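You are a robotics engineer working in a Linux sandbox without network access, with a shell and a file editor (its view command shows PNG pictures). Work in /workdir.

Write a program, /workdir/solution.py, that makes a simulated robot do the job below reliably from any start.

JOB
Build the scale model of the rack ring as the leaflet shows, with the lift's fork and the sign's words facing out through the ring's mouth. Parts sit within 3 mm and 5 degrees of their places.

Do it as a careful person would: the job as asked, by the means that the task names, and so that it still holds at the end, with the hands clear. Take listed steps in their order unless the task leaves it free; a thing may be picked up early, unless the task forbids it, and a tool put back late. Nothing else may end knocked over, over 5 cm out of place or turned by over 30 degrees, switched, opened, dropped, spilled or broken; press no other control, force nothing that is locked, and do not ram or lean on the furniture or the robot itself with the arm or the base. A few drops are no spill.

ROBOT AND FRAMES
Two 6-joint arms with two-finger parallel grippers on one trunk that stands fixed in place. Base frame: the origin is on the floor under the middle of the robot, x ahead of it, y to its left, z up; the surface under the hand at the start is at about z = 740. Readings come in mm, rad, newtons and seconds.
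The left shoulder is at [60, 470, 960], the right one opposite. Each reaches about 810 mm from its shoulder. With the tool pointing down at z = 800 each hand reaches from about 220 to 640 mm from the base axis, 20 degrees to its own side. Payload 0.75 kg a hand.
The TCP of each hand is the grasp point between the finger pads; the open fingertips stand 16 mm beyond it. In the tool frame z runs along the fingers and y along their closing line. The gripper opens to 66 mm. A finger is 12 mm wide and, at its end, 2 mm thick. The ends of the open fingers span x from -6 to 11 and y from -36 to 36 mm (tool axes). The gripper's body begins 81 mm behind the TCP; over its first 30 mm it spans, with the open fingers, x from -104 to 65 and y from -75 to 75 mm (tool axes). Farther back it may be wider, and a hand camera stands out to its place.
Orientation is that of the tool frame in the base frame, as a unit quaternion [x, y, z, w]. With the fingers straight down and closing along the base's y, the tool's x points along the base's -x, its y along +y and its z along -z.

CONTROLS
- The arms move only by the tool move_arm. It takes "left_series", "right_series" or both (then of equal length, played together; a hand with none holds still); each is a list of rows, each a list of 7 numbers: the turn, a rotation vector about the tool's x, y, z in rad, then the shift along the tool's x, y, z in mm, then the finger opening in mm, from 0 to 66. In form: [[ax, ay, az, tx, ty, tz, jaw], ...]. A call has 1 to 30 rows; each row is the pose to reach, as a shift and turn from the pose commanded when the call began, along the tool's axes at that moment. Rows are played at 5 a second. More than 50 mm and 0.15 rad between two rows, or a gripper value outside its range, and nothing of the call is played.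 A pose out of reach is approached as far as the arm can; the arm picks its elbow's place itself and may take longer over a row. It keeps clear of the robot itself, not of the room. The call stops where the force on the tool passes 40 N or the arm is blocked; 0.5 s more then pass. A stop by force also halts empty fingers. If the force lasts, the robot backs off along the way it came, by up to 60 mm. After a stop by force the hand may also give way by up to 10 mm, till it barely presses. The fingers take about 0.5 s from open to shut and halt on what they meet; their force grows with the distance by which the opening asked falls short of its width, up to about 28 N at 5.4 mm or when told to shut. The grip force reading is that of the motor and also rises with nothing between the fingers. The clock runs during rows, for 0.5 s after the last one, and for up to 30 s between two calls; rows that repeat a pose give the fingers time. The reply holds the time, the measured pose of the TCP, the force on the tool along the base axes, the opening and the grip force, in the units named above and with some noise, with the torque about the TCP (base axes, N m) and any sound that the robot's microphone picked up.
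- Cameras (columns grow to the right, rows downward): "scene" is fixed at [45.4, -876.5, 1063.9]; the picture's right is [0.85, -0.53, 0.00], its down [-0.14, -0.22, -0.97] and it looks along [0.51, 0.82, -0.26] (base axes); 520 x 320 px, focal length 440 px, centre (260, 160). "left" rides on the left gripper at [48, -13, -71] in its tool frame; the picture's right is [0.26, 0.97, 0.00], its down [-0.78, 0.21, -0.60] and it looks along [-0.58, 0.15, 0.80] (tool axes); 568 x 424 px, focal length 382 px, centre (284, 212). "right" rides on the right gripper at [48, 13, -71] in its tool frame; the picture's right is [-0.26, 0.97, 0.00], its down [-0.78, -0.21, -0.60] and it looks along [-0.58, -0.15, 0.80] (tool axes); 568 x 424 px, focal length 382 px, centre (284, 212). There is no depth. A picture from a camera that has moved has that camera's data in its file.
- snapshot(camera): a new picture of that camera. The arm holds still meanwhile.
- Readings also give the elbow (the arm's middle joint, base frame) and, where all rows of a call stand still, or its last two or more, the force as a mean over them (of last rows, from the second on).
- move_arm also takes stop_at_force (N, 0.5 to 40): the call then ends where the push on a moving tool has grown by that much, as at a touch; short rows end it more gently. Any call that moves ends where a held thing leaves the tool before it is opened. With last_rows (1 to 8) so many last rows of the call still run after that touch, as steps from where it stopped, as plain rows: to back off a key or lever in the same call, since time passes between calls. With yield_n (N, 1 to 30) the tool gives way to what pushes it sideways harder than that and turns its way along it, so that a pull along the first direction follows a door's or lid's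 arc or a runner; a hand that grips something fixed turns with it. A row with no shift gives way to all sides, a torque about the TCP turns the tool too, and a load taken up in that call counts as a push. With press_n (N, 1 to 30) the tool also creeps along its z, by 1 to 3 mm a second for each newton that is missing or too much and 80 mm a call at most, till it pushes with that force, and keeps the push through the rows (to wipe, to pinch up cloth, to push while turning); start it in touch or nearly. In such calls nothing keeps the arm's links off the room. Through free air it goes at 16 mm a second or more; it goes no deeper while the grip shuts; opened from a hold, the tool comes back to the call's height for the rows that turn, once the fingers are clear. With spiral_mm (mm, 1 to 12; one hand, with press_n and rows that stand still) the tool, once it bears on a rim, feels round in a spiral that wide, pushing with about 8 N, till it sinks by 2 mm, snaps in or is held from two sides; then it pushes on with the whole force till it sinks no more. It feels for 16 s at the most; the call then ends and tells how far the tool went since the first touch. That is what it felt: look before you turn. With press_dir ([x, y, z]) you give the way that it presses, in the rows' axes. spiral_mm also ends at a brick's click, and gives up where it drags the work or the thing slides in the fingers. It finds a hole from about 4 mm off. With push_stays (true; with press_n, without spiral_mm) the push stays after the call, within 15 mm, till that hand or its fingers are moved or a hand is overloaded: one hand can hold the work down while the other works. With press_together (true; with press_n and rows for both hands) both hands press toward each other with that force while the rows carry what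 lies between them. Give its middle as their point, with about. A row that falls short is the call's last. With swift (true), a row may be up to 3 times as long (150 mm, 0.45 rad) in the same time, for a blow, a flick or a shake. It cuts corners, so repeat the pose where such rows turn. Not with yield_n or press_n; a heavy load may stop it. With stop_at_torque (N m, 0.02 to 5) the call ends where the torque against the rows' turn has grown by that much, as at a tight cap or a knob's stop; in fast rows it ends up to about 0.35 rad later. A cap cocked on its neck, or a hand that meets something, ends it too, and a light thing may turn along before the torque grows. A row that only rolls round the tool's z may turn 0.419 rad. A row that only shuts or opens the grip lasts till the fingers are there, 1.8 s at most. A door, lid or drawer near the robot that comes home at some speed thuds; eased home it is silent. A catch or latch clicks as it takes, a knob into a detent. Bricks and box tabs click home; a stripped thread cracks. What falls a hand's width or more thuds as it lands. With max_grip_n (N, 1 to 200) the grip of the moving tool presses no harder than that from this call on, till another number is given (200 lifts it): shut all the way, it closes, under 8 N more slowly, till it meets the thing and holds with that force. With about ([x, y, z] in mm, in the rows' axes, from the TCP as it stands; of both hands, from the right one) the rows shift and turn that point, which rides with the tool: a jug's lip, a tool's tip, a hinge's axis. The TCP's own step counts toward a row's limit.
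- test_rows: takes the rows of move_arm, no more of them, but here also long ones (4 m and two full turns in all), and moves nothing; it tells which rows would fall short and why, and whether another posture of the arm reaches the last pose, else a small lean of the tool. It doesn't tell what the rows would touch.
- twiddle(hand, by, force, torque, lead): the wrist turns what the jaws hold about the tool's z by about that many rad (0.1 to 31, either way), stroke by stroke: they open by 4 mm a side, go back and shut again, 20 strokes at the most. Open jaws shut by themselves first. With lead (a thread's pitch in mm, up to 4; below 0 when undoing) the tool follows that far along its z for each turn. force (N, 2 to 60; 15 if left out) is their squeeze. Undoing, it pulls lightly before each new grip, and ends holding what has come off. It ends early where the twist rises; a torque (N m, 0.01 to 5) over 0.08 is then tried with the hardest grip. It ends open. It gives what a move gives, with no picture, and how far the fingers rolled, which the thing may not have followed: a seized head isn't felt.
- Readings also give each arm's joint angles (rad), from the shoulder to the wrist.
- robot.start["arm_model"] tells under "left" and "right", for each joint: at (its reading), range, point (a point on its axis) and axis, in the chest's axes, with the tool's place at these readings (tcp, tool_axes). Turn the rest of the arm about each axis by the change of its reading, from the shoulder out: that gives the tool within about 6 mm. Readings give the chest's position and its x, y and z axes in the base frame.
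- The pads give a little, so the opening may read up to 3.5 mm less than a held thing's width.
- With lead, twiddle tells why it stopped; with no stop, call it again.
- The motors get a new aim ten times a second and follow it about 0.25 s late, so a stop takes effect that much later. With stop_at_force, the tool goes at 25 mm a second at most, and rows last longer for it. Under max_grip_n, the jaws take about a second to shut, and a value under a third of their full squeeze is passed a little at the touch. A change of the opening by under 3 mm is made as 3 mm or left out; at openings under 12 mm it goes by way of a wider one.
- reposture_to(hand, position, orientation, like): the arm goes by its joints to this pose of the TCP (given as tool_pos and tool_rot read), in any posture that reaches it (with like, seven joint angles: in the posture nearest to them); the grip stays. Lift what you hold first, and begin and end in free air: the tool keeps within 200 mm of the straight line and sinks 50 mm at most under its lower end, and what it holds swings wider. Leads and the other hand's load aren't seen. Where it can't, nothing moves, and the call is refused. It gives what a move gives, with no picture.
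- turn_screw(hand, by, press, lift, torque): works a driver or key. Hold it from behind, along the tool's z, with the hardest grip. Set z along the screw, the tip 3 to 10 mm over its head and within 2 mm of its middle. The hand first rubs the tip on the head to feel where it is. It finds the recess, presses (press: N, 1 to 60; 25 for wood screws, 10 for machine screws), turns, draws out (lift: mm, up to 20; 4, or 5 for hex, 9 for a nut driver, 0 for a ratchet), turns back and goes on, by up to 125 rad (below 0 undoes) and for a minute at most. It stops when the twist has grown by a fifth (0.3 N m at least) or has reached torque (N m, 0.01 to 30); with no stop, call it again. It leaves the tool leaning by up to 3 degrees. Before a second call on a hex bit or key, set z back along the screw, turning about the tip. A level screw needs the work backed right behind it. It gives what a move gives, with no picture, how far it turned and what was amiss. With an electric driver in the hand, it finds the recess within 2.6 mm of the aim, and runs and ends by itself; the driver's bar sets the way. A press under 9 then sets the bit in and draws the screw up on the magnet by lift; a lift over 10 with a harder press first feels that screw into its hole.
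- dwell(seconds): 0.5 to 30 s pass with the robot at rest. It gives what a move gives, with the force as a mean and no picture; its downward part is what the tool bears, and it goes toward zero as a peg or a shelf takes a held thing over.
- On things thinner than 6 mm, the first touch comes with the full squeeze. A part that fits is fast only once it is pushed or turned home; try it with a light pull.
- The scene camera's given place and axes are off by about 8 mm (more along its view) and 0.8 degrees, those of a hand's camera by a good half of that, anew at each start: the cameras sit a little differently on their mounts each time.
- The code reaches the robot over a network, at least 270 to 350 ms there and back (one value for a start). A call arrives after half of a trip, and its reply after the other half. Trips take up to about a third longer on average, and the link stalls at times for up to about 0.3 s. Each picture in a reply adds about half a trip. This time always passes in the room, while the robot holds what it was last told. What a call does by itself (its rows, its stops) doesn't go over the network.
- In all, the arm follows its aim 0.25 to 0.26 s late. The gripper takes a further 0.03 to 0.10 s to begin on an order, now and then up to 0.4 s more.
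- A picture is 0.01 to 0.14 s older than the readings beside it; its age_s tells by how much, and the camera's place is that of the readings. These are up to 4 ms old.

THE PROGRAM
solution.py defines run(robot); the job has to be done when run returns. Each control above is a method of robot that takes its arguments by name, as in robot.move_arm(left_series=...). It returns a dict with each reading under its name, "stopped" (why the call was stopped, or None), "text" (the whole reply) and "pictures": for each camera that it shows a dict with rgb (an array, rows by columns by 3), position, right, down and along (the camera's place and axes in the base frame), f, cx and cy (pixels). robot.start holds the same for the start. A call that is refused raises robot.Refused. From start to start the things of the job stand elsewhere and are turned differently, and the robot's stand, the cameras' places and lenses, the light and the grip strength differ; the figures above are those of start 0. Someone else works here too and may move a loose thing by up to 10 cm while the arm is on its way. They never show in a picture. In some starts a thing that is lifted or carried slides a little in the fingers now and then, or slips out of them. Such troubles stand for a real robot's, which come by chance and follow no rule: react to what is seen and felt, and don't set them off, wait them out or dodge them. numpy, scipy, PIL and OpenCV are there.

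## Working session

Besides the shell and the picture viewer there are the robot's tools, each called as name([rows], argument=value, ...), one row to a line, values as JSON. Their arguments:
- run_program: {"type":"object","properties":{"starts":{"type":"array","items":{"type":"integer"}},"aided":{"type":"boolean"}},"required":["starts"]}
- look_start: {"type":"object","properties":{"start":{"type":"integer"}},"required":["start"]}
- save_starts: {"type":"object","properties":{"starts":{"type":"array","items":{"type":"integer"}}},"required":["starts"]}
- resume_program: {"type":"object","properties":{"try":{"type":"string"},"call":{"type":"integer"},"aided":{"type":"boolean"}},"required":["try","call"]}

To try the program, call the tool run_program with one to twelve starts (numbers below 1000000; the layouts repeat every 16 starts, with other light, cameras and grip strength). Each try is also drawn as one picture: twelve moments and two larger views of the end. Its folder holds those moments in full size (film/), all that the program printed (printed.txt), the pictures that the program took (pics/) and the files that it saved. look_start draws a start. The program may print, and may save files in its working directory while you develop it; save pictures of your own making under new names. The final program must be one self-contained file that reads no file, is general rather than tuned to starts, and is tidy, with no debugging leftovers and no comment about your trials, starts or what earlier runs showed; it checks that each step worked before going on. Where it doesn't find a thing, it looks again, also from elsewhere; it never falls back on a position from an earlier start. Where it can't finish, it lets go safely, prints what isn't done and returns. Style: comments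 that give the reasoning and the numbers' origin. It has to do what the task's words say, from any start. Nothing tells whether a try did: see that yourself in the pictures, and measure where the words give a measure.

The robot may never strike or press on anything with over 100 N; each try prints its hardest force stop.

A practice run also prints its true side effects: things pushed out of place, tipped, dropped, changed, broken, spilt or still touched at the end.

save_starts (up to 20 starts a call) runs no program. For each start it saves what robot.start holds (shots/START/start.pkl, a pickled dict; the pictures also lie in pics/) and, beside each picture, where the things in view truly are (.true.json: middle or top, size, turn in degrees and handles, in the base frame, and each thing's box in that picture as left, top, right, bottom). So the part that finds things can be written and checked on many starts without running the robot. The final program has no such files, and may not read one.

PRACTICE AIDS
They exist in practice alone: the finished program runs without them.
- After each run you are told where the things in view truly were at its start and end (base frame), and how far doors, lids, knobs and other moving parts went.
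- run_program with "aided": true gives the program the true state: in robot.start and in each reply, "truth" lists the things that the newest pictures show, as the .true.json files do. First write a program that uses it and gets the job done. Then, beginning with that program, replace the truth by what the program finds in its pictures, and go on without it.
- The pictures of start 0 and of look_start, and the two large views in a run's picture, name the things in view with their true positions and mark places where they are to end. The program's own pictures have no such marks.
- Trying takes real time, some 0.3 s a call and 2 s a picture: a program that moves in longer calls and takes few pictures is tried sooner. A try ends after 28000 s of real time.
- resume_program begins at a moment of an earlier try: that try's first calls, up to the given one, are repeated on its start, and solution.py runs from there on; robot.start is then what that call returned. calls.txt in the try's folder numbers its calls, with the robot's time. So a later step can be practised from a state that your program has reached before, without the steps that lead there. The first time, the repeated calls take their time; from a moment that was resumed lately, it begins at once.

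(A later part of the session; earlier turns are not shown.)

```bash
cd /workdir && cat src/c_shape.py src/d_parts.py
```

```text
# ======================================================================================
# Shapes: convex solids, which hide things and collide, and points along the visible edges
# ======================================================================================

def rect(x0, x1, y0, y1):
    return np.array([[x0, y0], [x1, y0], [x1, y1], [x0, y1]], float)


def square(width):
    return rect(-width / 2, width / 2, -width / 2, width / 2)


def arc(radius, first, last, pieces):
    a = np.linspace(first, last, pieces + 1) * DEG
    return radius * np.c_[np.cos(a), np.sin(a)]


def circle(radius, pieces=24):
    return arc(radius, 0, 360, pieces)[:-1]


def at_height(outline, z):
    return np.c_[outline, np.full(len(outline), float(z))]


class Solid:
    """A convex body as its corners and its planes (normal, offset; negative inside)."""

    def __init__(self, corners):
        self.corners = np.asarray(corners, float)
        self.planes = np.unique(ConvexHull(self.corners).equations.round(5), axis=0)
        self.centre = (self.corners.min(0) + self.corners.max(0)) / 2
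        self.radius = norm(self.corners - self.centre).max()

    def distance(self, P):
        """Signed distance of points; a little too small off the corners, which errs on the safe side."""
        return (P @ self.planes[:, :3].T + self.planes[:, 3]).max(-1)

    def hides(self, eye, P, grow):
        """Which of the points lie behind this body (grown by so many mm), seen from the eye."""
        rays = P - eye
        u = np.clip(rays @ (self.centre - eye) / (rays * rays).sum(1), 0, 1)
        near = np.flatnonzero(norm(eye + u[:, None] * rays - self.centre) < self.radius + 2 * max(grow, 0))
        hidden = np.zeros(len(P), bool)
        if len(near):
            outside = self.planes[:, :3] @ eye + self.planes[:, 3] - grow
            rate = rays[near] @ self.planes[:, :3].T
            rate[np.abs(rate) < 1e-9] = 1e-9
            meet = -outside / rate
            enter = np.where(rate < 0, meet, 0).max(1)
            leave = np.where(rate > 0, meet, 1).min(1)
            hidden[near] = np.maximum(enter, 0) < np.minimum(leave, 1)
        return hidden


class Shape:
    """A rigid thing as the cameras see it. Edge points are laid out `spacing` mm apart."""

    def __init__(self, spacing):
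        self.spacing = spacing
        self.solids, self.rows, self.patches = [], [], []
        self.lines = 0

    def count(self, length):
        return max(1, int(round(length / self.spacing)))

    def line(self, a, b, weight=1.0, faces=None):
        """An edge from a to b. With faces (two normals) it shows only where it is the outline."""
        a, b = np.asarray(a, float), np.asarray(b, float)
        n = self.count(norm(b - a))
        faces = np.zeros(6) if faces is None else np.ravel(faces)
        for u in (np.arange(n) + 0.5) / n:
            self.rows.append(np.r_[a + u * (b - a), (b - a) / n, faces, weight, self.lines])
        self.lines += 1

    def curve(self, points, weight=1.0):
        """A row of short lines that count as one edge."""
        first = self.lines
            self.lines = first
            self.line(a, b, weight)

    def loop(self, points, weight=1.0):
        closed = np.r_[points, points[:1]]
        if len(points) > 8:
            self.curve(closed, weight)
        else:
            for a, b in zip(closed, closed[1:]):
                self.line(a, b, weight)

    def body(self, low, high, edges=(1, 1, 1), solid=True, rounded=False):
        """A body between two rings of points; edges weighs its low ring, its sides and its high ring."""
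        if solid:
            self.solids.append(Solid(np.r_[low, high]))
        if edges[0]:
            self.loop(low, edges[0])
        if edges[2]:
            self.loop(high, edges[2])
        if edges[1]:
            normals = unit(np.cross(np.roll(low, -1, 0) - low, high - low))
            for k in range(len(low)):
                self.line(low[k], high[k], edges[1], (normals[k - 1], normals[k]) if rounded else None)

    def prism(self, outline, z0, z1, edges=(1, 1, 1), top=None, place=np.eye(4), **options):
        low, high = at_height(outline, z0), at_height(outline if top is None else top, z1)
        self.body(carry(place, low), carry(place, high), edges, **options)

    def patch(self, colour, points, normal=Z):
        """Points of the surface that show this colour."""
        self.patches += [(colour, np.asarray(p, float), np.asarray(normal, float)) for p in points]

    def done(self):
        rows = np.array(self.rows)
        self.P, self.step, self.faces = rows[:, :3], rows[:, 3:6], rows[:, 6:12].reshape(-1, 2, 3)
        self.weight, self.edge = rows[:, 12], rows[:, 13].astype(int)
        self.corners = np.vstack([s.corners for s in self.solids])
        self.centre = (self.corners.min(0) + self.corners.max(0)) / 2
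        self.radius = norm(self.corners - self.centre).max()
        return self

    def distance(self, P):
        return np.min([s.distance(P) for s in self.solids], 0)

    def hides(self, eye, P, grow):
        hidden = np.zeros(len(P), bool)
        rays = P - eye
        u = np.clip(rays @ (self.centre - eye) / (rays * rays).sum(1), 0, 1)
        near = np.flatnonzero(norm(eye + u[:, None] * rays - self.centre) < self.radius + 2 * max(grow, 0))
        if len(near):
            hidden[near] = np.any([s.hides(eye, P[near], grow) for s in self.solids], 0)
        return hidden


# ======================================================================================
# The kit. Outer sizes are nominal, details are measured from close-up pictures (to about 0.1 mm).
# Each part's origin is the middle of its underside. The ring's mouth is the board's -y.
# ======================================================================================

DECK = 12.0  # the board's top above the table
FIELDS = {"green": -30, "right": 30, "back": 90, "left": 150, "red": 210}  # degrees round the stud
PEG_RADIUS, PIN_RADIUS = 119.45, 105.2  # of the circles that pegs and top pins stand on
RACK_RADIUS, RACK_HEIGHT = 100.7, 108.0  # ring's centre to a section's origin; top of its caps
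BAYS, BAY_IN, BAY_OUT = (-20, 0, 20), 93.0, 117.4
SOCKET_DEPTH, COLLAR_TOP, SLEEVE_AT, TRAY_AT, TRAY_FLOOR, SLOT_DEPTH = 14.0, 38.0, 22.1, -14.0, 3.0, 6.0
HOLDER_PLATE, HOLDER_SIGN_AT = 4.0, 62.0


def board_shape():
    s = Shape(4.0)
    s.prism(square(280), 2, DECK, (0.2, 0.3, 1))
    for name, a in FIELDS.items():
        outer, inner = (at_height(arc(r, a - 29.06, a + 29.06, 8), DECK) for r in (132.45, 80.07))
        s.curve(outer)
        s.curve(inner)
        s.line(outer[0], inner[0])
        s.line(outer[-1], inner[-1])
        if name in ("red", "green"):
            s.patch(name, at_height(arc(100, a - 22, a + 22, 5), DECK))
    s.spacing = 1.5
    for a in FIELDS.values():
        for at in arc(PEG_RADIUS, a - 10, a + 10, 1):
            s.prism(at + circle(2.42, 12), DECK, DECK + 6, (0.5, 0.5, 0), rounded=True)
    s.prism(square(11.8), DECK, DECK + 5.3, (1, 0.5, 0.5))
    s.prism(square(11.8), DECK + 5.3, DECK + 7.05, (0, 0, 1), top=square(10.3))
    return s.done()


def bay_frame(angle):
    """A frame at the ring's centre, seen from a rack section, whose y runs through this bay."""
    return shift(0, -RACK_RADIUS, 0) @ turn(Z * angle * DEG)


def rack_shape(colour, pin_bay=None):
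    s = Shape(2.0)
    outer, inner = (arc(r, 90 - 29.35, 90 + 29.35, 6) - [0, RACK_RADIUS] for r in (128.4, 84.0))
    for k in (0, 2, 4):
        s.prism(np.r_[outer[k:k + 3], inner[k:k + 3:2]], 0, 2.8, (0, 0, 0))
    for z, weight in ((2.8, 1), (0, 0.3)):
        s.curve(at_height(outer, z), weight)
        s.curve(at_height(inner, z), weight)
        for k in (0, -1):
            s.line(np.r_[outer[k], z], np.r_[inner[k], z], weight)
    for at in arc(PEG_RADIUS, 80, 100, 1) - [0, RACK_RADIUS]:
        s.loop(at_height(at + circle(2.8, 12), 2.8), 0.5)
    for a in BAYS:
        s.prism(rect(-15.25, 15.25, BAY_IN, BAY_OUT), 2.8, RACK_HEIGHT, (0, 0.4, 1), place=bay_frame(a))
        s.prism(rect(-10, 10, BAY_IN - 8, BAY_IN), 8, 103, (0, 0, 0), place=bay_frame(a))  # bins jut out here
        s.patch("pale", carry(bay_frame(a), grid((-9, 9), (99, 111), [RACK_HEIGHT])))
    if pin_bay:
        s.spacing, at = 1.2, bay_frame(pin_bay) @ shift(0, PIN_RADIUS, 0)
        s.prism(circle(1.88, 12), RACK_HEIGHT, RACK_HEIGHT + 10, (1, 1, 0), place=at, rounded=True)
    rim = np.r_[arc(123.5, 64, 74, 2), arc(123.5, 86, 94, 2), arc(123.5, 106, 116, 2), arc(88, 65, 115, 6)]
    s.patch(colour, at_height(rim - [0, RACK_RADIUS], 2.8))
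    return s.done()


def pedestal_shape():
    s = Shape(1.2)
    s.prism(circle(21), 0, 2.8, (0.3, 0, 1))
    s.prism(circle(14.9), 2.8, 26.1, (0.3, 1, 1), rounded=True)
    s.loop(at_height(square(12.25), 26.1))
    s.patch("pale", at_height(circle(11.5, 8), 26.1))
    return s.done()


def mast_shape():
    s = Shape(1.2)
    s.prism(square(8.2), 0, 3, (0.5, 0.5, 0.5), top=square(12.2))
    s.prism(square(12.2), 3, 34.5, (0, 1, 0))
    s.prism(square(18.05), 34.5, 37.8, (1, 0.5, 1))
    s.prism(square(12.2), 37.8, 85, (0.5, 1, 1))
    s.prism(square(12.2), 85, 88, (0, 0.3, 0.7), top=square(8.2))
    return s.done()


def fork_shape():
    s = Shape(1.2)
    s.prism(square(19.8) + [0, SLEEVE_AT], 0, 18, (0.6, 1, 1))
    s.loop(at_height(square(12.5) + [0, SLEEVE_AT], 18))
    s.prism(rect(-13, 13, 4, 12.1), 0, 2.8, (0.5, 0, 1))
    s.prism(rect(-13, 13, -32, 4), 0, 7.55, (0.6, 0.6, 1))
    s.loop(at_height(rect(-10.75, 10.75, -29.75, 1.75), 7.55))
    s.patch("orange", grid((-5, 5), (-22, -14, -6), [7.6]))
    return s.done()


def bin_shape():
    s = Shape(1.2)
    s.prism(rect(-8.5, 8.5, -13.6, 13.6), 0, 16.4, top=rect(-9.95, 9.95, -15, 15), rounded=True)
    s.loop(at_height(rect(-8.4, 8.4, -13.45, 13.45), 16.4), 0.5)
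    s.patch("blue", grid((-5, 5), (-9, 0, 9), [16.5]))
    return s.done()


def beam_shape():
    s = Shape(2.0)
    s.prism(rect(-75.5, 75.5, -11.05, 11.05), 0, 8.9, (0.6, 0.6, 1))
    s.loop(at_height(rect(-40.85, 40.85, -1.87, 1.87), 8.9))
    s.spacing = 1.0
    for x in (-67.55, 67.55):
        s.loop(at_height(circle(2.78, 12) + [x, 0], 8.9))
    s.patch("pale", grid((-55, -25, 25, 55), (-6.5, 6.5), [8.9]))
    return s.done()


def sign_shape():
    """The words are on the -y face, under an orange stripe."""
    s = Shape(1.5)
    s.prism(rect(-40, 40, -1.6, 1.6), 0, 31.8)
    s.line([-40, -1.61, 27.7], [40, -1.61, 27.7])
    s.patch("orange", grid(np.linspace(-35, 35, 8), [-1.61], [29.8]), -Y)
    return s.done()


def holder_shape():
    """The screwed-down plate that holds the mast (at its origin) and the sign."""
    s = Shape(3.0)
    s.prism(rect(-49.9, 49.9, -16.8, 73), 0, HOLDER_PLATE, (0.3, 0, 1))
    s.prism(square(21.7), HOLDER_PLATE, 17.6)
    s.prism(rect(-34.7, 34.7, -6.75, 6.75) + [0, HOLDER_SIGN_AT], HOLDER_PLATE, 11.2, (0.5, 0.5, 0.5))
    s.patch("dark", grid((-30, 30), (-8, 12, 42), [HOLDER_PLATE]))
    return s.done()


def leaflet_shape():
    """A card that leans back at 60 degrees on a folded foot."""
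    s = Shape(8.0)
    side = np.array([[-96.5, 0], [96.5, 0], [56.5, 265]])
    s.body(*(np.c_[[x] * 3, side] for x in (-210, 210)), (0, 0, 0))
    s.loop(np.array([[-210, *side[0]], [210, *side[0]], [210, *side[2]], [-210, *side[2]]]))
    return s.done()


# ======================================================================================
# The hand, in the tool's frame: outer sizes from the task, the rest measured from pictures
# ======================================================================================

PINCH = np.array([3.5, 0, 11.0])  # middle of the patch where the fingertips bear on a thing


def finger_shape(sign):
    """The finger on the side of that sign, as it stands with the jaws shut."""
    def ring(z, x0, x1, y0, y1):
        return at_height(rect(x0, x1, y0, y1) * [1, sign], z)

    s = Shape(1.5)
    tip, middle = ring(14.85, -1.17, 8.84, -0.05, 1.58), ring(-30, -17.0, 17.3, 4.96, 22.98)
    middle[0, 1] = 4.35 * sign
    s.body(tip, middle, (0, 0, 0))
    for a, b, weight in ((tip[0], tip[1], 1), (tip[0], middle[0], 1), (tip[1], middle[1], 0.5), (tip[2], middle[2], 1)):
        s.line(a, b, weight)
    s.body(middle, ring(-60, -27.5, 21, 7.8, 28), (0, 0, 0))
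    s.body(ring(-60, -27.5, 21, 7.8, 28), ring(-81, -20, 20, 7.5, 28), (0, 0, 0))
    knuckle = circle(10, 12) + [16.7, -48]
    s.body(*(np.c_[knuckle[:, 0], [y * sign] * 12, knuckle[:, 1]] for y in (7.2, 28)), (0, 0, 0))
    return s.done()


def palm_shape(side):
    s = Shape(50.0)
    s.prism(rect(-24, 24, -75, 75), -101, -76)
    s.prism(rect(-28, 28, -25, 25), -215, -101)
    s.prism(rect(-105, -40, -23, 23), -135, -102)
    s.prism(square(20) + [54, 15 * SENSE[side]], -90, -70)
    return s.done()


def hand_balls(side, jaw):
    """The hand as balls (x, y, z, radius), for keeping clear of things."""
    finger = [(x, y, z, r) for z, y, r, xs in (
        (13.6, 1, 1.6, (0.3, 3.8, 7.3)), (10, 2.2, 2.3, (-0.6, 3.5, 7.6)), (5, 3.6, 3.3, (-1.5, 3, 7.5)),
        (-1, 5.4, 4.5, (-2.5, 2.5, 7.5)), (-8, 7.5, 6, (-4, 2, 8)), (-17, 10, 8, (-6, 1, 8)),
        (-28, 13.5, 10.5, (-8, 0, 8)), (-43, 17, 12, (-11, 2, 16)), (-57, 18, 13, (-16, 0, 14)),
        (-73, 18, 14, (-10, 10))) for x in xs]
    finger = np.array(finger) + [0, jaw / 2, 0, 0]
    rail = grid((-9, 9), np.linspace(-63, 63, 7), [-90], [18])
    rest = [(54, 15 * SENSE[side], -80, 15), (34, 9 * SENSE[side], -86, 10), (-42, 0, -118, 18)]
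    return np.vstack([finger, finger * [1, -1, 1, 1], rail, rest, grid((-66, -88), (-9, 9), [-118], [22]),
                      grid([0], [0], (-130, -165, -200), [38])])


FINGERS = {sign: finger_shape(sign) for sign in (1, -1)}
PALMS = {side: palm_shape(side) for side in SHOULDER}
```

```bash
cd /workdir && cat src/e_fit.py src/f_find.py
```

```text
# ======================================================================================
# Fitting shapes to pictures by their edges
# ======================================================================================

class Var:
    """A pose that a fit may change, with what is known of it beforehand.

    spread is the doubt in its three turns (degrees) and its three shifts (mm); None holds it fixed."""

    def __init__(self, T, spread=None):
        self.T, self.prior, self.free = T, T, spread is not None
        if self.free:
            self.info = np.diag((np.asarray(spread) * np.repeat([DEG, 1], 3)) ** -2)


def product(chain):
    T = np.eye(4)
    for var in chain:
        T = T @ var.T
    return T


def leverage(chain, P, direction, index):
    """How far the nudges of a chain's free Vars move world points along the given directions."""
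    J, parent = np.zeros((len(P), 6 * len(index))), np.eye(4)
    for var in chain:
        here = parent @ var.T
        if var in index:
            k, R = 6 * index[var], parent[:3, :3]
            J[:, k:k + 6] += np.c_[np.cross(P - here[:3, 3], direction) @ R, direction @ R]
        parent = here
    return J


def soften(edges, blur):
    """Blur a field of edges so that a lone edge keeps its size, and no crowd of them passes 1."""
    soft = cv2.GaussianBlur(np.dstack([edges.real, edges.imag]).astype(np.float32), (0, 0), blur) * blur * 2.5
    soft /= np.maximum(norm(soft), 1)[..., None]
    return soft[..., 0] + 1j * soft[..., 1]


class Picture:
    """One picture, with its gradients in brightness and two colour differences."""

    # Colour differences are weighted up: white parts on pale wood differ mostly in hue.
    MIX = np.array([[0.333, 0.333, 0.333], [0.7, -0.7, 0], [0.5, 0.5, -1.0]], np.float32)

    def __init__(self, shot):
        self.rgb = np.asarray(shot["rgb"], np.uint8)
        self.f, self.c = float(shot["f"]), np.array([shot["cx"], shot["cy"]]) - 0.5
        axes = np.c_[shot["right"], shot["down"], shot["along"]]
        self.given = pose(Rotation.from_matrix(axes).as_matrix(), shot["position"])
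        self.size = np.array(self.rgb.shape[1::-1])
        image = cv2.GaussianBlur(self.rgb.astype(np.float32) @ self.MIX.T, (0, 0), 0.6)
        self.gx = cv2.Sobel(image, -1, 1, 0, scale=1 / 8)
        self.gy = cv2.Sobel(image, -1, 0, 1, scale=1 / 8)
        self.grain = max(0.7, float(np.percentile(np.hypot(norm(self.gx), norm(self.gy)), 40)))
        self.fields = {}

    def thin(self):
        """Edges, one pixel wide, as numbers of size up to 1 whose angle is twice their normal's.

        Summed along a shape's edges, true edges then add up while clutter cancels out."""
        g = (self.gx * self.gx - self.gy * self.gy).sum(2) + 2j * (self.gx * self.gy).sum(2)
        full, angle = np.sqrt(np.abs(g)).astype(np.float32), np.angle(g).astype(np.float32) / 2
        rows, columns = np.indices(full.shape, np.float32)
        size = np.maximum(full - 1.8 * self.grain, 0)
        for sign in (1, -1):
            size *= full >= cv2.remap(full, columns + sign * np.cos(angle), rows + sign * np.sin(angle), cv2.INTER_LINEAR)
        return size / (size + 2) * np.exp(2j * angle)

    def field(self, blur):
        if blur not in self.fields:
            self.fields[blur] = np.pad(soften(self.thin, blur), 1)
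        return self.fields[blur]

    def agreement(self, uv, normal, blur):
        """From -1 to 1: how well the picture shows an edge with this normal at these pixels."""
        at = np.clip(np.rint(uv).astype(int) + 1, 0, self.size + 1)
        return (self.field(blur)[at[..., 1], at[..., 0]] * (normal[..., 0] - 1j * normal[..., 1]) ** 2).real

    def project(self, P):
        """Pixels of points given in the camera's frame."""
        return self.f * P[..., :2] / np.maximum(P[..., 2:], 1.0) + self.c

    def inside(self, uv, margin=2):
        return ((uv > margin) & (uv < self.size - 1 - margin)).all(-1)

    def edges_near(self, uv, normal, reach, most=4):
        """The strongest edges across each normal: their offsets (px) and their credibility (0 to 1)."""
        steps = np.arange(-reach - 1, reach + 2)
        along = normal[:, ::-1] * [-1, 1]
        across, askew = 0, 0
        for side in (-1.2, 0, 1.2):  # a short stretch of the edge evens out grain and jags
            at = (uv + side * along)[:, None] + steps[:, None] * normal[:, None]
            gx, gy = (cv2.remap(g, at.astype(np.float32), None, cv2.INTER_CUBIC) for g in (self.gx, self.gy))
            across = across + (gx * normal[:, :1, None] + gy * normal[:, 1:, None]) / 3
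            askew = askew + (gx * along[:, :1, None] + gy * along[:, 1:, None]) / 3
        across, askew = norm(across), norm(askew)[:, 1:-1]
        before, here, after = across[:, :-2], across[:, 1:-1], across[:, 2:]
        peak = (here >= before) & (here > after)
        offset = steps[1:-1] + 0.5 * (after - before) / np.maximum(2 * here - before - after, 1e-6)
        strength = np.maximum(here - 2 * askew - 1.2 * self.grain, 0) * peak
        # Sharpening leaves a faint echo beside each strong edge.
        strength *= here > 0.3 * cv2.dilate(here.astype(np.float32), np.ones((1, 7)))
        best = np.argsort(-strength, 1)[:, :most]
        strength = np.take_along_axis(strength, best, 1)
        return np.take_along_axis(offset, best, 1).clip(-reach - 1, reach + 1), strength / (strength + 3.0)


class Sight:
    """One shape in one picture. Camera and shape are each placed by a chain of Vars."""

    def __init__(self, picture, camera, shape, chain, blockers=()):
        self.picture, self.camera, self.shape, self.chain = picture, camera, shape, chain
        self.blockers = blockers  # blockers: (shape, chain, mm to grow it by)

    def relative(self):
        return inv(product(self.camera)) @ product(self.chain)

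    def unhidden(self, eye, P, keep):
        keep = keep[~self.shape.hides(eye, P[keep], -0.12)]
        here = product(self.chain)
        for other, chain, grow in self.blockers:
            if len(keep):
                to_other = inv(product(chain)) @ here
                keep = keep[~other.hides(carry(to_other, eye), carry(to_other, P[keep]), grow)]
        return keep

    def choose(self):
        """Pick the edge points that can be seen, and weigh them by the length of edge they stand for."""
        shape, picture, M = self.shape, self.picture, self.relative()
        eye, P = inv(M)[:3, 3], carry(M, shape.P)
        facing = np.einsum("nkd,nd->nk", shape.faces, eye - shape.P)
        keep = np.flatnonzero((P[:, 2] > 15) & picture.inside(picture.project(P)) & (facing.prod(1) <= 0))
        keep = self.unhidden(eye, shape.P, keep)
        uv = picture.project(P[keep])
        along = picture.project(carry(M, shape.P[keep] + 0.1 * shape.step[keep])) - uv
        length, along = 10 * norm(along), unit(along)
        weight = shape.weight[keep] * np.minimum(length / 4, 1)
        if len(keep) > 1:  # two edges within 2.5 px blur into one that lies at neither
            i, j = cKDTree(uv).query_pairs(4.0, output_type="ndarray").T
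            apart = np.abs(cross2(along[i], uv[j] - uv[i]))
            close = (np.abs(cross2(along[i], along[j])) < 0.25) & (apart > 0.35) & (apart < 2.5)
            close &= shape.edge[keep[i]] != shape.edge[keep[j]]
            weight[np.unique(np.r_[i[close], j[close]])] *= 0.25
        self.keep, self.uv, self.weight = keep, uv, weight
        self.normal = along[:, ::-1] * [1, -1]

    def measure(self, reach):
        self.choose()
        self.offset = self.credit = np.zeros((0, 4))
        if len(self.keep):
            self.offset, self.credit = self.picture.edges_near(self.uv, self.normal, reach)

    def errors(self, blur):
        """Per point: how far (px) the matching edge lies along the normal, and how sure the match is."""
        uv = self.picture.project(carry(self.relative(), self.shape.P[self.keep]))
        miss = self.offset - ((uv - self.uv) * self.normal).sum(1)[:, None]
        like = self.credit * np.exp(-0.5 * (miss / blur) ** 2)
        total = like.sum(1)
        return (like * miss).sum(1) / (total + 1e-9), total / (total + 0.12)

    def equations(self, index, sure, noise):
        """The px that each free Var's nudges move the points across their edges, and the points' weights."""
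        C = product(self.camera)
        P = carry(product(self.chain), self.shape.P[self.keep])
        Pc = carry(inv(C), P)
        slope = np.c_[self.normal, -(self.normal * Pc[:, :2]).sum(1) / Pc[:, 2]] * self.picture.f / Pc[:, 2:]
        slope = slope @ C[:3, :3].T
        # Points of one edge share its errors, so a long edge counts less than its points.
        w, edge = self.weight * sure, self.shape.edge[self.keep]
        w = w / (1 + np.bincount(edge, w)[edge] / 12) / noise ** 2
        return leverage(self.chain, P, slope, index) - leverage(self.camera, P, slope, index), w

    def colours(self):
        """For each coloured patch in view, whether the picture shows that colour there."""
        M, seen = self.relative(), []
        eye = inv(M)[:3, 3]
        P = np.array([p for _, p, _ in self.shape.patches]).reshape(-1, 3)
        uv = self.picture.project(carry(M, P))
        for k in self.unhidden(eye, P, np.flatnonzero(self.picture.inside(uv))):
            colour, point, normal = self.shape.patches[k]
            if unit(eye - point) @ normal > 0.25:
                seen.append(is_colour(colour, cv2.getRectSubPix(self.picture.rgb, (3, 3), tuple(uv[k])).mean((0, 1))))
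        return seen


def is_colour(name, rgb):
    """Told by ratios, with wide limits, as light and colour cast vary."""
    r, g, b = rgb + 4.0
    return {"red": r > 1.7 * g and g < 1.45 * b, "orange": r > 1.45 * g and g > 1.45 * b,
            "green": g > 1.25 * r and g > 1.15 * b, "blue": b > 1.5 * r and b > 1.15 * g,
            "pale": max(r, g, b) < 1.4 * min(r, g, b) and g > 60, "dark": max(r, g, b) < 110}[name]


def cross2(a, b):
    return a[..., 0] * b[..., 1] - a[..., 1] * b[..., 0]


def free_vars(sights):
    return {v: k for k, v in enumerate(dict.fromkeys(v for s in sights for v in s.camera + s.chain if v.free))}


def fit(sights, reaches):
    """Move the free Vars till the shapes' edges lie on the pictures' edges; returns their covariance.

    Every point is drawn softly to all edges near it, and the softness shrinks with the reach (px)."""
    index = free_vars(sights)
    for reach in reaches:
        for s in sights:
            s.measure(reach)
        for blur in np.geomspace(reach / 2, max(reach / 5, 0.6), 4):
            H = block_diag(*(v.info for v in index))
            g = H @ np.concatenate([gap(v.prior, v.T) for v in index])
            for s in sights:
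                if len(s.keep):
                    miss, sure = s.errors(blur)
                    J, w = s.equations(index, sure, 0.6 * blur)
                    H += J.T @ (w[:, None] * J)
                    g += J.T @ (w * miss)
            for v, step in zip(index, np.linalg.solve(H, g).reshape(-1, 6)):
                v.T = nudged(v.T, step)
    return np.linalg.inv(H)


def support(sights):
    """How many points' worth of edge should show, and the share of it that does."""
    due = found = 0.0
    for s in sights:
        s.measure(3)
        due, found = due + s.weight.sum(), found + s.weight @ s.errors(0.9)[1]
    return due, found / (due + 1e-9)


def aim_search(sights, turn_by, roll_by, blur=2.0, most=3):
    """The likeliest turns of the camera (up to so many rad) that bring the shapes onto the picture's edges."""
    picture, camera = sights[0].picture, product(sights[0].camera)
    for s in sights:
        s.choose()
    P = np.vstack([carry(s.relative(), s.shape.P[s.keep]) for s in sights])
    normal, weight = np.vstack([s.normal for s in sights]), np.hstack([s.weight for s in sights])
    if len(P) < 5:
        return []
    some = np.linspace(0, len(P) - 1, min(len(P), 260)).astype(int)
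    P, normal, weight = P[some], normal[some], weight[some]
    pitch = 1.5 * blur / picture.f
    spread = np.sqrt(np.mean(norm(picture.project(P) - picture.project(P).mean(0)) ** 2)) + 1
    pans = np.arange(-turn_by, turn_by + 1e-9, pitch)
    rolls = np.linspace(-roll_by, roll_by, 1 + 2 * int(np.ceil(roll_by * spread / (1.5 * blur))))
    axis = unit(P.mean(0))
    across = unit(np.cross(Y, axis))
    turns = Rotation.from_rotvec(grid(pans, pans) @ np.array([across, np.cross(axis, across)])).as_matrix()
    score = np.array([picture.agreement(picture.project((P @ rot(axis * roll).T) @ turns.transpose(0, 2, 1)),
                                        normal, blur) @ weight for roll in rolls])
    best = score.max(0).reshape(len(pans), -1).astype(np.float32)
    peaks = np.flatnonzero(best == cv2.dilate(best, np.ones((5, 5))))
    peaks = peaks[np.argsort(-best.flat[peaks])][:most]
    return [camera @ pose((turns[k] @ rot(axis * rolls[score[:, k].argmax()])).T) for k in peaks]


class Chart:
    """The edges of several pictures, projected down onto level planes, for finding things that stand.

    A thing's level edges fall on one another at their own height only, so other edges fade."""

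    def __init__(self, pictures, cameras, area, cell):
        self.origin, self.cell = np.array(area[::2], float), cell
        self.size = ((np.array(area[1::2]) - self.origin) / cell).astype(int)
        self.shots, self.levels = [], {}
        for picture, camera in zip(pictures, cameras):
            v, u = np.nonzero(np.abs(picture.thin) > 0.15)
            edges, uv = picture.thin[v, u], np.c_[u, v] - picture.c
            along = np.c_[-np.sin(np.angle(edges) / 2), np.cos(np.angle(edges) / 2)]
            rays = [np.c_[(uv + k * along) / picture.f, np.ones(len(uv))] @ camera[:3, :3].T for k in (0, 1)]
            steep = unit(rays[0])[:, 2] < -0.35
            self.shots.append((picture, camera, np.abs(edges[steep]), [r[steep, :2] / r[steep, 2:] for r in rays]))

    def level(self, z):
        if z not in self.levels:
            total, cover = 0, 0
            cells = self.origin + self.cell * np.indices(self.size).reshape(2, -1).T
            for picture, camera, strength, slopes in self.shots:
                a, b = ((camera[:2, 3] + (z - camera[2, 3]) * slope - self.origin) / self.cell for slope in slopes)
                total = total + soften(splat(a, b - a, strength, self.size), 1.2)
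                P = carry(inv(camera), at_height(cells, z))
                cover = cover + (picture.inside(picture.project(P)) & (P @ camera[2, :3] < -0.35 * norm(P)))
            mean = total / (cover.reshape(self.size) + 0.3)
            self.levels[z] = np.dstack([mean.real, mean.imag]).astype(np.float32)
        return self.levels[z]

    def candidates(self, shape, turns, floor, most):
        """The poses, standing at that height, in which a shape's chief level edges match best."""
        chief = (np.abs(shape.step[:, 2]) < 1e-6) & (shape.weight == 1)
        P, step = shape.P[chief], shape.step[chief]
        half = int(norm(P[:, :2]).max() / self.cell) + 2
        best, best_yaw = np.full(self.size, -1, np.float32), np.zeros(self.size)
        for yaw in np.linspace(0, 2 * np.pi / turns, int(np.pi * half / turns), endpoint=False):
            score, R = 0, rot(Z * yaw)[:2, :2]
            for z in np.unique(P[:, 2].round()):
                at = P[:, 2].round() == z
                mask = splat(P[at, :2] @ R.T / self.cell + half, step[at, :2] @ R.T, 1.0, (2 * half + 1,) * 2)
                field = cv2.copyMakeBorder(self.level(round(floor + z)), *[half] * 4, cv2.BORDER_CONSTANT)
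                score = score + cv2.matchTemplate(field, np.dstack([mask.real, mask.imag]).astype(np.float32), cv2.TM_CCORR)
            best_yaw[score > best] = yaw
            best = np.maximum(best, score)
        peaks = np.argwhere(best == cv2.dilate(best, np.ones((7, 7))))
        peaks = peaks[np.argsort(-best[tuple(peaks.T)])[:most]]
        return [flat(*(self.origin + self.cell * at), floor, best_yaw[tuple(at)]) for at in peaks]


def splat(points, steps, strength, size):
    """Short pieces of edge summed into cells, each by its length and twice its angle."""
    at = np.rint(points).astype(int)
    inside = ((at >= 0) & (at < size)).all(1)
    value = (strength * (steps[:, 0] + 1j * steps[:, 1]) ** 2 / np.maximum(norm(steps), 1e-9))[inside]
    cell = np.ravel_multi_index(at[inside].T, size)
    return sum(k * np.bincount(cell, part, np.prod(size)) for k, part in ((1, value.real), (1j, value.imag))).reshape(size)
```

```bash
cd /workdir && cat src/g_world.py src/h_arm.py src/i_bench.py
```

```text
# ======================================================================================
# The things on the table, their places in the model, and how they may be held
# ======================================================================================

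class Thing:
    """turns: how many yaws look alike. holds: (point, closing direction, width, drawback) in its frame.

    entry: offsets from its seat, in its own frame; the last one is where it is lined up."""

    def __init__(self, name, shape, turns=1, holds=(), entry=(), sink=0.0):
        self.name, self.shape, self.turns, self.holds = name, shape, turns, holds
        self.entry, self.sink = np.array(entry, float), sink  # sink: how far it slides onto its partner
        self.T = None  # where it is taken to be; None while that isn't known
        self.seat = None  # its pose on the board, once it is built in
        dots = np.vstack([shape.corners, shape.P])
        self.dots = dots[np.unique(np.round(dots / 7), axis=0, return_index=True)[1]]

    def alike(self, T):
        return [T @ turn(Z * 2 * np.pi * k / self.turns) for k in range(self.turns)]


def make_things():
    def rack(name, colour, pin_bay=None):
        holds = [(carry(bay_frame(a), [0, PIN_RADIUS - 4, RACK_HEIGHT - 8]), bay_frame(a)[:3, 1], BAY_OUT - BAY_IN + 8,
                  abs(a) / 20) for a in BAYS]
        return Thing(name, rack_shape(colour, pin_bay), 1, holds, [(0, 22, 40), (0, 22, 13), (0, 0, 11)], 8)

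    round_holds = [((0, 0, 17), rot(Z * a * DEG) @ X, 30, 0) for a in range(0, 180, 10)]
    things = [
        Thing("board", board_shape()),
        Thing("leaflet", leaflet_shape()),
        Thing("holder", holder_shape()),
        Thing("pedestal", pedestal_shape(), 4, round_holds, [(0, 0, 35), (0, 0, 10)], 7),
        Thing("mast", mast_shape(), 4, [((0, 0, 70), axis, 12, 0) for axis in (X, Y)],
              [(0, 0, 45), (0, 0, SOCKET_DEPTH + 3)], SOCKET_DEPTH),
        Thing("fork", fork_shape(), 1, [((0, SLEEVE_AT, 10), X, 20, 0), ((0, SLEEVE_AT, 12), Y, 20, 0.5)],
              [(0, 0, 78), (0, 0, 53)], 50),
        Thing("bin", bin_shape(), 2, [((0, 0, 11), X, 19, 0)], [(0, 0, 35), (0, 0, 8)], 4.5),
        *(rack(f"plain rack section {k}", "pale") for k in (1, 2, 3)),
        rack("red-footed rack section", "red", 20),
        rack("green-footed rack section", "green", -20),
        Thing("tie beam", beam_shape(), 2, [((x, 0, 6), Y, 22, abs(x) / 50) for x in (0, -25, 25, -50, 50)],
              [(0, 0, 40), (0, 0, 15)], 12),
        Thing("sign", sign_shape(), 1, [((x, 0, 21), Y, 3, abs(x) / 25) for x in (0, -25, 25)],
              [(0, 0, 35), (0, 0, SLOT_DEPTH + 3)], SLOT_DEPTH)]
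    return {thing.name: thing for thing in things}


def seat_of(name):
    """The place on the board of a part, or of the rack section on the field of that name."""
    mast = DECK + 26 - SOCKET_DEPTH
    across = PIN_RADIUS * np.sin(-50 * DEG)  # the top pins stand 50 degrees round from the board's x
    if name in FIELDS:
        return flat(0, 0, DECK, (FIELDS[name] - 90) * DEG) @ shift(0, RACK_RADIUS, 0)
    return shift({"pedestal": (0, 0, DECK), "mast": (0, 0, mast), "fork": (0, -SLEEVE_AT, mast + COLLAR_TOP),
                  "bin": (0, TRAY_AT - SLEEVE_AT, mast + COLLAR_TOP + TRAY_FLOOR),
                  "tie beam": (0, across, DECK + RACK_HEIGHT),
                  "sign": (0, across, DECK + RACK_HEIGHT + 9 - SLOT_DEPTH)}[name])


def grasps_of(thing):
    """Tool poses in the thing's frame, leaning about the closing line; with widths and drawbacks."""
    poses, widths, drawbacks = [], [], []
    for point, closing, width, drawback in thing.holds:
        for y in (closing, -closing):
            for lean in np.arange(-75, 76, 5) * DEG:
                poses.append(pose(np.c_[np.cross(y, -Z), y, -Z] @ rot(Y * lean), point) @ shift(-PINCH))
                widths.append(width)
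                drawbacks.append(drawback + (lean / (40 * DEG)) ** 2)
    return np.array(poses), np.array(widths), np.array(drawbacks)


def stand_shape():
    """The robot's own slab and the columns under its shoulders."""
    s = Shape(1e3)
    s.prism(rect(-500, 172, -620, 620), 770, 835)
    for at in SHOULDER.values():
        s.prism(circle(75, 8) + at[:2], 835, 920)
    return s.done()


STAND = stand_shape()
FAR = 60.0  # gaps wider than this are all alike


def arm_balls(side, Q, jaw):
    """Centres and radii of the balls that stand for an arm and its hand, in each of the postures."""
    _, points, T = links(side, Q)
    hand = hand_balls(side, jaw)
    shoulder, elbow, wrist = (points[:, k, None] for k in (1, 2, 3))
    u = np.linspace(0, 1, 7)[:-1, None]
    limbs = np.concatenate([elbow + u * (wrist - elbow), elbow + u[1:4] * (shoulder - elbow)], 1)
    return np.concatenate([carry(T, hand[:, :3]), limbs], 1), np.r_[hand[:, 3], [42] * 9], T


def gaps_to(shape, T, centres, radii):
    """Per posture, the least gap between its balls and a shape that stands at T."""
    local = carry(inv(T), centres)
    low, high = shape.corners.min(0), shape.corners.max(0)
    near = np.maximum(low - local, local - high).max(-1) - radii < FAR
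    gaps = np.full(near.shape, FAR)
    if near.any():
        gaps[near] = shape.distance(local[near]) - np.broadcast_to(radii, near.shape)[near]
    return np.minimum(gaps.min(-1), FAR)


def clearance(side, Q, jaw, things, load=None, other=None, table=True):
    """Per posture, the least gap (mm) to the table, the stand, the things and the other arm's balls.

    load is a held thing's points in the tool's frame."""
    centres, radii, T = arm_balls(side, np.atleast_2d(Q), jaw)
    if load is not None:
        centres, radii = np.concatenate([centres, carry(T, load)], 1), np.r_[radii, np.zeros(len(load))]
    gaps = np.full(len(centres), FAR)
    if table:
        gaps = np.minimum((centres[..., 2] - radii).min(1) - TABLE, gaps_to(STAND, np.eye(4), centres, radii + 10))
    for thing in things:
        gaps = np.minimum(gaps, gaps_to(thing.shape, thing.T, centres, radii))
    if other is not None:
        for size in np.unique(other[1]):
            apart = cKDTree(other[0][other[1] == size]).query(centres, distance_upper_bound=size + 42 + FAR)[0]
            gaps = np.minimum(gaps, (apart - radii).min(1) - size)
    return gaps


# ======================================================================================
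# Driving a soft arm
# ======================================================================================

class Trouble(Exception):
    """A step that didn't work out."""


OPEN = 66.0
# Measured from readings against commands, per joint: the sag (rad per N m of weight), the lag that
# friction usually leaves (rad) and the most that it leaves in free air, and the stiffness (N m per rad).
SAG = np.array([0, 2.7, 2.7, 9, 9, 0]) / 1000
USUAL_LAG = np.array([5.5, 11.5, 7.5, 3, 3.5, 4.5]) / 1000
MOST_LAG = np.array([13, 21, 17, 14, 16, 24]) / 1000
STIFFNESS = np.array([200, 200, 200, 25, 25, 25.0])
LEVER = 280.0  # mm that one rad of turn counts for, so that both row limits are met alike


def span(A, B):
    """How far apart tool poses are, in mm of shift or its worth in turn."""
    cosine = ((A[..., :3, :3] * B[..., :3, :3]).sum((-1, -2)) - 1) / 2
    return np.maximum(norm(A[..., :3, 3] - B[..., :3, 3]), LEVER * np.arccos(cosine.clip(-1, 1)))


def timed(side, Q, pace):
    """One posture per row along Q, at most pace mm apart, starting and ending gently."""
    T = forward(side, Q)
    steps = np.maximum(span(T[1:], T[:-1]), LEVER * np.abs(np.diff(Q, axis=0)).max(1) * 0.7) + 1e-6
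    done = np.cumsum(steps) - steps / 2
    speed = np.minimum(pace, np.sqrt(2 * 14 * np.minimum(done, steps.sum() - done)))  # 14 mm per row squared
    clock = np.r_[0, np.cumsum(steps / speed)]
    ticks = np.linspace(0, clock[-1], int(np.ceil(clock[-1])) + 1)[1:]
    return np.stack([np.interp(ticks, clock, q) for q in Q.T], 1)


class Arm:
    """Postures are true ones: the joint readings plus the offsets that the calibration finds."""

    def __init__(self, robot, side):
        self.robot, self.side = robot, side
        self.offset, self.bias = np.zeros(6), np.zeros(6)
        self.load = self.hold = None  # the held Thing, and its pose in the tool's frame
        self.jaw, self.aim = OPEN, None  # as commanded
        self.note(robot.start)
        self.mount = inv(self.tool()) @ Picture(robot.start["pictures"][side]).given

    def note(self, reply):
        self.read, self.width = joints_read(self.side, reply), reply[self.side + "_width"]
        if self.load:
            self.load.T = self.tool() @ self.hold

    def posture(self):
        return self.read + self.offset

    def tool(self):
        return forward(self.side, self.posture())

    def solve(self, T):
        Q = inverse(self.side, T)
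        if np.min(slack(Q)) < -0.06:
            raise Trouble("the pose is out of reach")
        return Q

    def sag(self, q):
        return SAG * gravity(self.side, q) + self.bias

    def rest(self):
        """Put the command where the arm is. Rows are relative to it, and no reading tells it."""
        self.aim = self.read - self.sag(self.read)
        T = forward(self.side, self.aim)
        self.note(self.robot.reposture_to(hand=self.side, position=T[:3, 3], like=np.insert(self.aim, 2, 0),
                                          orientation=Rotation.from_matrix(T[:3, :3]).as_quat()))

    def send(self, aims, jaws):
        """Play commanded postures as rows."""
        rows = [(self.aim, self.jaw)]
        for aim, jaw in zip(aims, np.broadcast_to(jaws, len(aims))):
            last = rows[-1][0]
            parts = 1 + int(span(forward(self.side, aim), forward(self.side, last)) / 41)
            rows += [(last + (aim - last) * (k + 1) / parts, float(jaw)) for k in range(parts)]
        for batch in (rows[k:k + 30] for k in range(1, len(rows), 30)):
            moves = inv(forward(self.side, self.aim)) @ forward(self.side, np.array([aim for aim, _ in batch]))
            series = [[*rotvec(M[:3, :3]), *M[:3, 3], jaw] for M, (_, jaw) in zip(moves, batch)]
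            reply = self.robot.move_arm(**{self.side + "_series": np.array(series)})
            self.aim, self.jaw = batch[-1]
            self.note(reply)
            if reply["stopped"] or "as far as the arm can" in reply["text"]:
                self.rest()
                raise Trouble(f"the {self.side} arm was stopped: {reply['stopped'] or 'out of reach'}")

    def play(self, Q, jaw=None, force=None, still=0):
        """Run through postures. Each joint's command leads it by its sag and by its friction's lag.

        A joint that sticks keeps its lead, so repeating a step pushes harder till it comes.
        force (N, base axes) is added at the TCP; still is the number of rows to rest at the end."""
        lag = np.clip(self.read - self.aim - self.sag(self.read), -MOST_LAG, MOST_LAG)
        lag[3:] = 0
        aims, anchor, way = [], self.read, np.zeros(6)
        for q in np.atleast_2d(Q) - self.offset:
            moves = np.abs(q - anchor) > 5e-4
            way, anchor = np.where(moves, np.sign(q - anchor), way), np.where(moves, q, anchor)
            lead = (0.7 + 0.3 * (np.abs(q - self.read) > 0.012)) * USUAL_LAG
            lag = np.where(moves, -way * np.maximum(-way * lag, lead), lag)
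            aims.append(q - self.sag(q) - lag)
            if force is not None:
                aims[-1] = aims[-1] + jacobian(self.side, q)[3:].T @ force / 1000 / STIFFNESS
        start = self.read
        self.send(aims + aims[-1:] * still, self.jaw if jaw is None else jaw)
        if force is None:  # long moves show how far the middle of the friction band is from the sag as reckoned
            off = self.read - self.aim - self.sag(self.read) + way * USUAL_LAG
            self.bias += 0.15 * off.clip(-0.01, 0.01) * (np.abs(self.read - start) > 0.03)

    def line(self, T, start=None):
        """Postures along the straight way to a tool pose."""
        start = self.tool() if start is None else start
        d = gap(T, start)
        return self.solve(np.array([nudged(start, d * u) for u in np.linspace(0, 1, 3 + int(span(T, start) / 4))]))

    def glide(self, T, pace, **options):
        self.play(timed(self.side, self.line(T), pace), **options)

    def slide(self, by):
        """Shift the command without turning it. Such steps land within about 0.5 mm, twice as well as others."""
        self.send([inverse(self.side, shift(by) @ forward(self.side, self.aim))], self.jaw)

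    def grip(self, jaw):
        """Work the fingers, with every joint's command mid-band so that nothing springs."""
        aim = self.read - self.sag(self.read)
        self.send([aim], self.jaw)
        self.send([aim] * 4, np.r_[np.linspace(min(self.jaw, OPEN) or self.width, jaw, 4)[1:], jaw])


# ======================================================================================
# Getting about the bench
# ======================================================================================

MARGIN = 24.0  # mm kept clear in quick moves: sag, trailing and cut corners take up to about 15
POINTING_DOWN = pose(np.diag([-1.0, 1, -1]))


def keep_out(x0, x1, height):
    """A block across the whole table, for space that hasn't been looked at yet."""
    shape = Shape(1e3)
    shape.prism(rect(x0, x1, -900, 900), 0, height)
    block = Thing("unseen", shape.done())
    block.T = shift(0, 0, TABLE)
    return block


class Bench:
    def __init__(self, robot):
        self.robot, self.things = robot, make_things()
        self.board = self.things["board"]
        self.arms = [Arm(robot, side) for side in SHOULDER]
        self.rng = np.random.default_rng(0)
        # No part is over 120 mm high; the leaflet, 265 mm high, stands at the back.
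        self.unseen = [keep_out(150, 1200, 135), keep_out(600, 1200, 280)]

    def other(self, arm):
        return self.arms[arm is self.arms[0]]

    def obstacles(self, *but):
        return [thing for thing in self.things.values() if thing.T is not None and thing not in but] + self.unseen

    def balls(self, arm, Q=None):
        """An arm as an obstacle, swollen because the robot keeps its own distance from itself."""
        centres, radii, _ = arm_balls(arm.side, np.atleast_2d(arm.posture() if Q is None else Q), arm.jaw)
        return centres.reshape(-1, 3), np.tile(np.ceil(radii / 15) * 15 + 15, len(centres))

    def gaps(self, arm, Q, jaw, balls):
        load = carry(arm.hold, arm.load.dots) if arm.load else None
        return clearance(arm.side, Q, jaw, self.obstacles(arm.load), load, balls)

    def leg(self, arm, a, b):
        """Postures from a to b, straight in the joints; the wrist keeps a load upright where it can."""
        length = max(span(*forward(arm.side, np.array([a, b]))), 450 * np.abs(a - b).max())
        Q = np.linspace(a, b, 3 + int(length / 14))
        if arm.load:
            T = forward(arm.side, Q)
            up = (T @ arm.hold)[:, :3, 2]
            wanted = unit(np.linspace(up[0], up[-1], len(Q)))
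            turns = unit(np.cross(up, wanted)) * np.arccos((up * wanted).sum(1).clip(-1, 1))[:, None]
            R = Rotation.from_rotvec(turns).as_matrix() @ T[:, :3, :3]
            level = inverse(arm.side, pose(R, wrist_of(T) + WRIST_TO_TCP * R[..., 2]))
            if slack(level).min() > -0.06 and np.abs(np.diff(level, axis=0)).max() < 0.2:
                return level
        return Q

    def route(self, arm, goal, jaw):
        """The shortest clear chain of legs, by way of raised postures where needed; None if there is none."""
        ends, balls = np.array([arm.posture(), goal]), self.balls(self.other(arm))
        poses, direct = forward(arm.side, ends), self.leg(arm, *ends)
        room = self.gaps(arm, ends, jaw, balls)
        bases = forward(arm.side, direct[np.linspace(0, len(direct) - 1, 4).astype(int)])
        vias = [shift(Z * up + back * unit((SHOULDER[arm.side] - T[:3, 3]) * [1, 1, 0])) @ T
                for T in bases for up, back in ((45, 0), (90, 0), (140, 20), (200, 50), (90, 90), (170, 140), (30, 70))]
        vias = inverse(arm.side, np.array(vias))
        vias = np.vstack([vias[slack(vias) > 0], self.home(arm)])
        nodes = np.vstack([ends, vias[self.gaps(arm, vias, jaw, balls) > min(MARGIN, room.min() + 8)]])
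        T = forward(arm.side, nodes)
        cost = np.maximum(span(T[:, None], T), LEVER * np.abs(nodes[:, None] - nodes).max(-1)) + 120  # a stop's worth
        legs = {}
        for _ in range(80):
            length, before = shortest_path(cost, indices=0, return_predecessors=True)
            if not np.isfinite(length[1]):
                break
            chain = [1]
            while chain[0]:
                chain.insert(0, before[chain[0]])
            for i, j in zip(chain, chain[1:]):
                if (i, j) not in legs:
                    legs[i, j] = Q = self.leg(arm, nodes[i], nodes[j])
                    # Near the ends, where it is slow, the way may be as narrow as they are.
                    need = (room - 2 + 0.2 * span(forward(arm.side, Q)[:, None], poses)).min(1)
                    if (self.gaps(arm, Q, jaw, balls) < np.minimum(need, MARGIN)).any():
                        cost[i, j] = np.inf
                        break
            else:
                return [legs[step] for step in zip(chain, chain[1:])]
        return None

    def home(self, arm):
        """High over the arm's own side, out of the other's way."""
        return inverse(arm.side, shift(330, 0.85 * SHOULDER[arm.side][1], 1010) @ POINTING_DOWN)

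    def travel(self, arm, goal, jaw=None, may_park=True):
        jaw = arm.jaw if jaw is None else jaw
        wide = max(jaw, arm.width)
        clear = clearance(arm.side, goal, wide, [], other=self.balls(self.other(arm)), table=False)[0] > 0.5 * MARGIN
        legs = self.route(arm, goal, wide) if clear else None
        if legs is None and may_park and not self.other(arm).load:
            self.park(self.other(arm))
            legs = self.route(arm, goal, wide)
        if legs is None:
            raise Trouble(f"no clear way for the {arm.side} arm")
        rows = [timed(arm.side, Q, 30 if arm.load else 37) for Q in legs]
        arm.play(np.vstack([np.vstack([Q, Q[-1]]) for Q in rows]), jaw)

    def park(self, arm):
        if np.abs(arm.posture() - self.home(arm)).max() > 0.1:
            self.travel(arm, self.home(arm), may_park=False)

    def viewpoints(self, arm, target, distance, steepness, balls=None, most=150):
        """Clear postures that aim the arm's camera at a point, from within these distances and angles."""
        around, roll = self.rng.uniform(0, 2 * np.pi, (2, 4000))
        R = spin(2, around) @ spin(1, (90 + self.rng.uniform(*steepness, 4000)) * DEG) @ spin(2, roll)
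        Q = inverse(arm.side, pose(R, target - self.rng.uniform(*distance, (4000, 1)) * R[..., 2]) @ inv(arm.mount))
        Q = Q[slack(Q) > 0.06][:4 * most]
        return Q[self.gaps(arm, Q, OPEN, balls) > MARGIN + 2][:most] if len(Q) else Q
```

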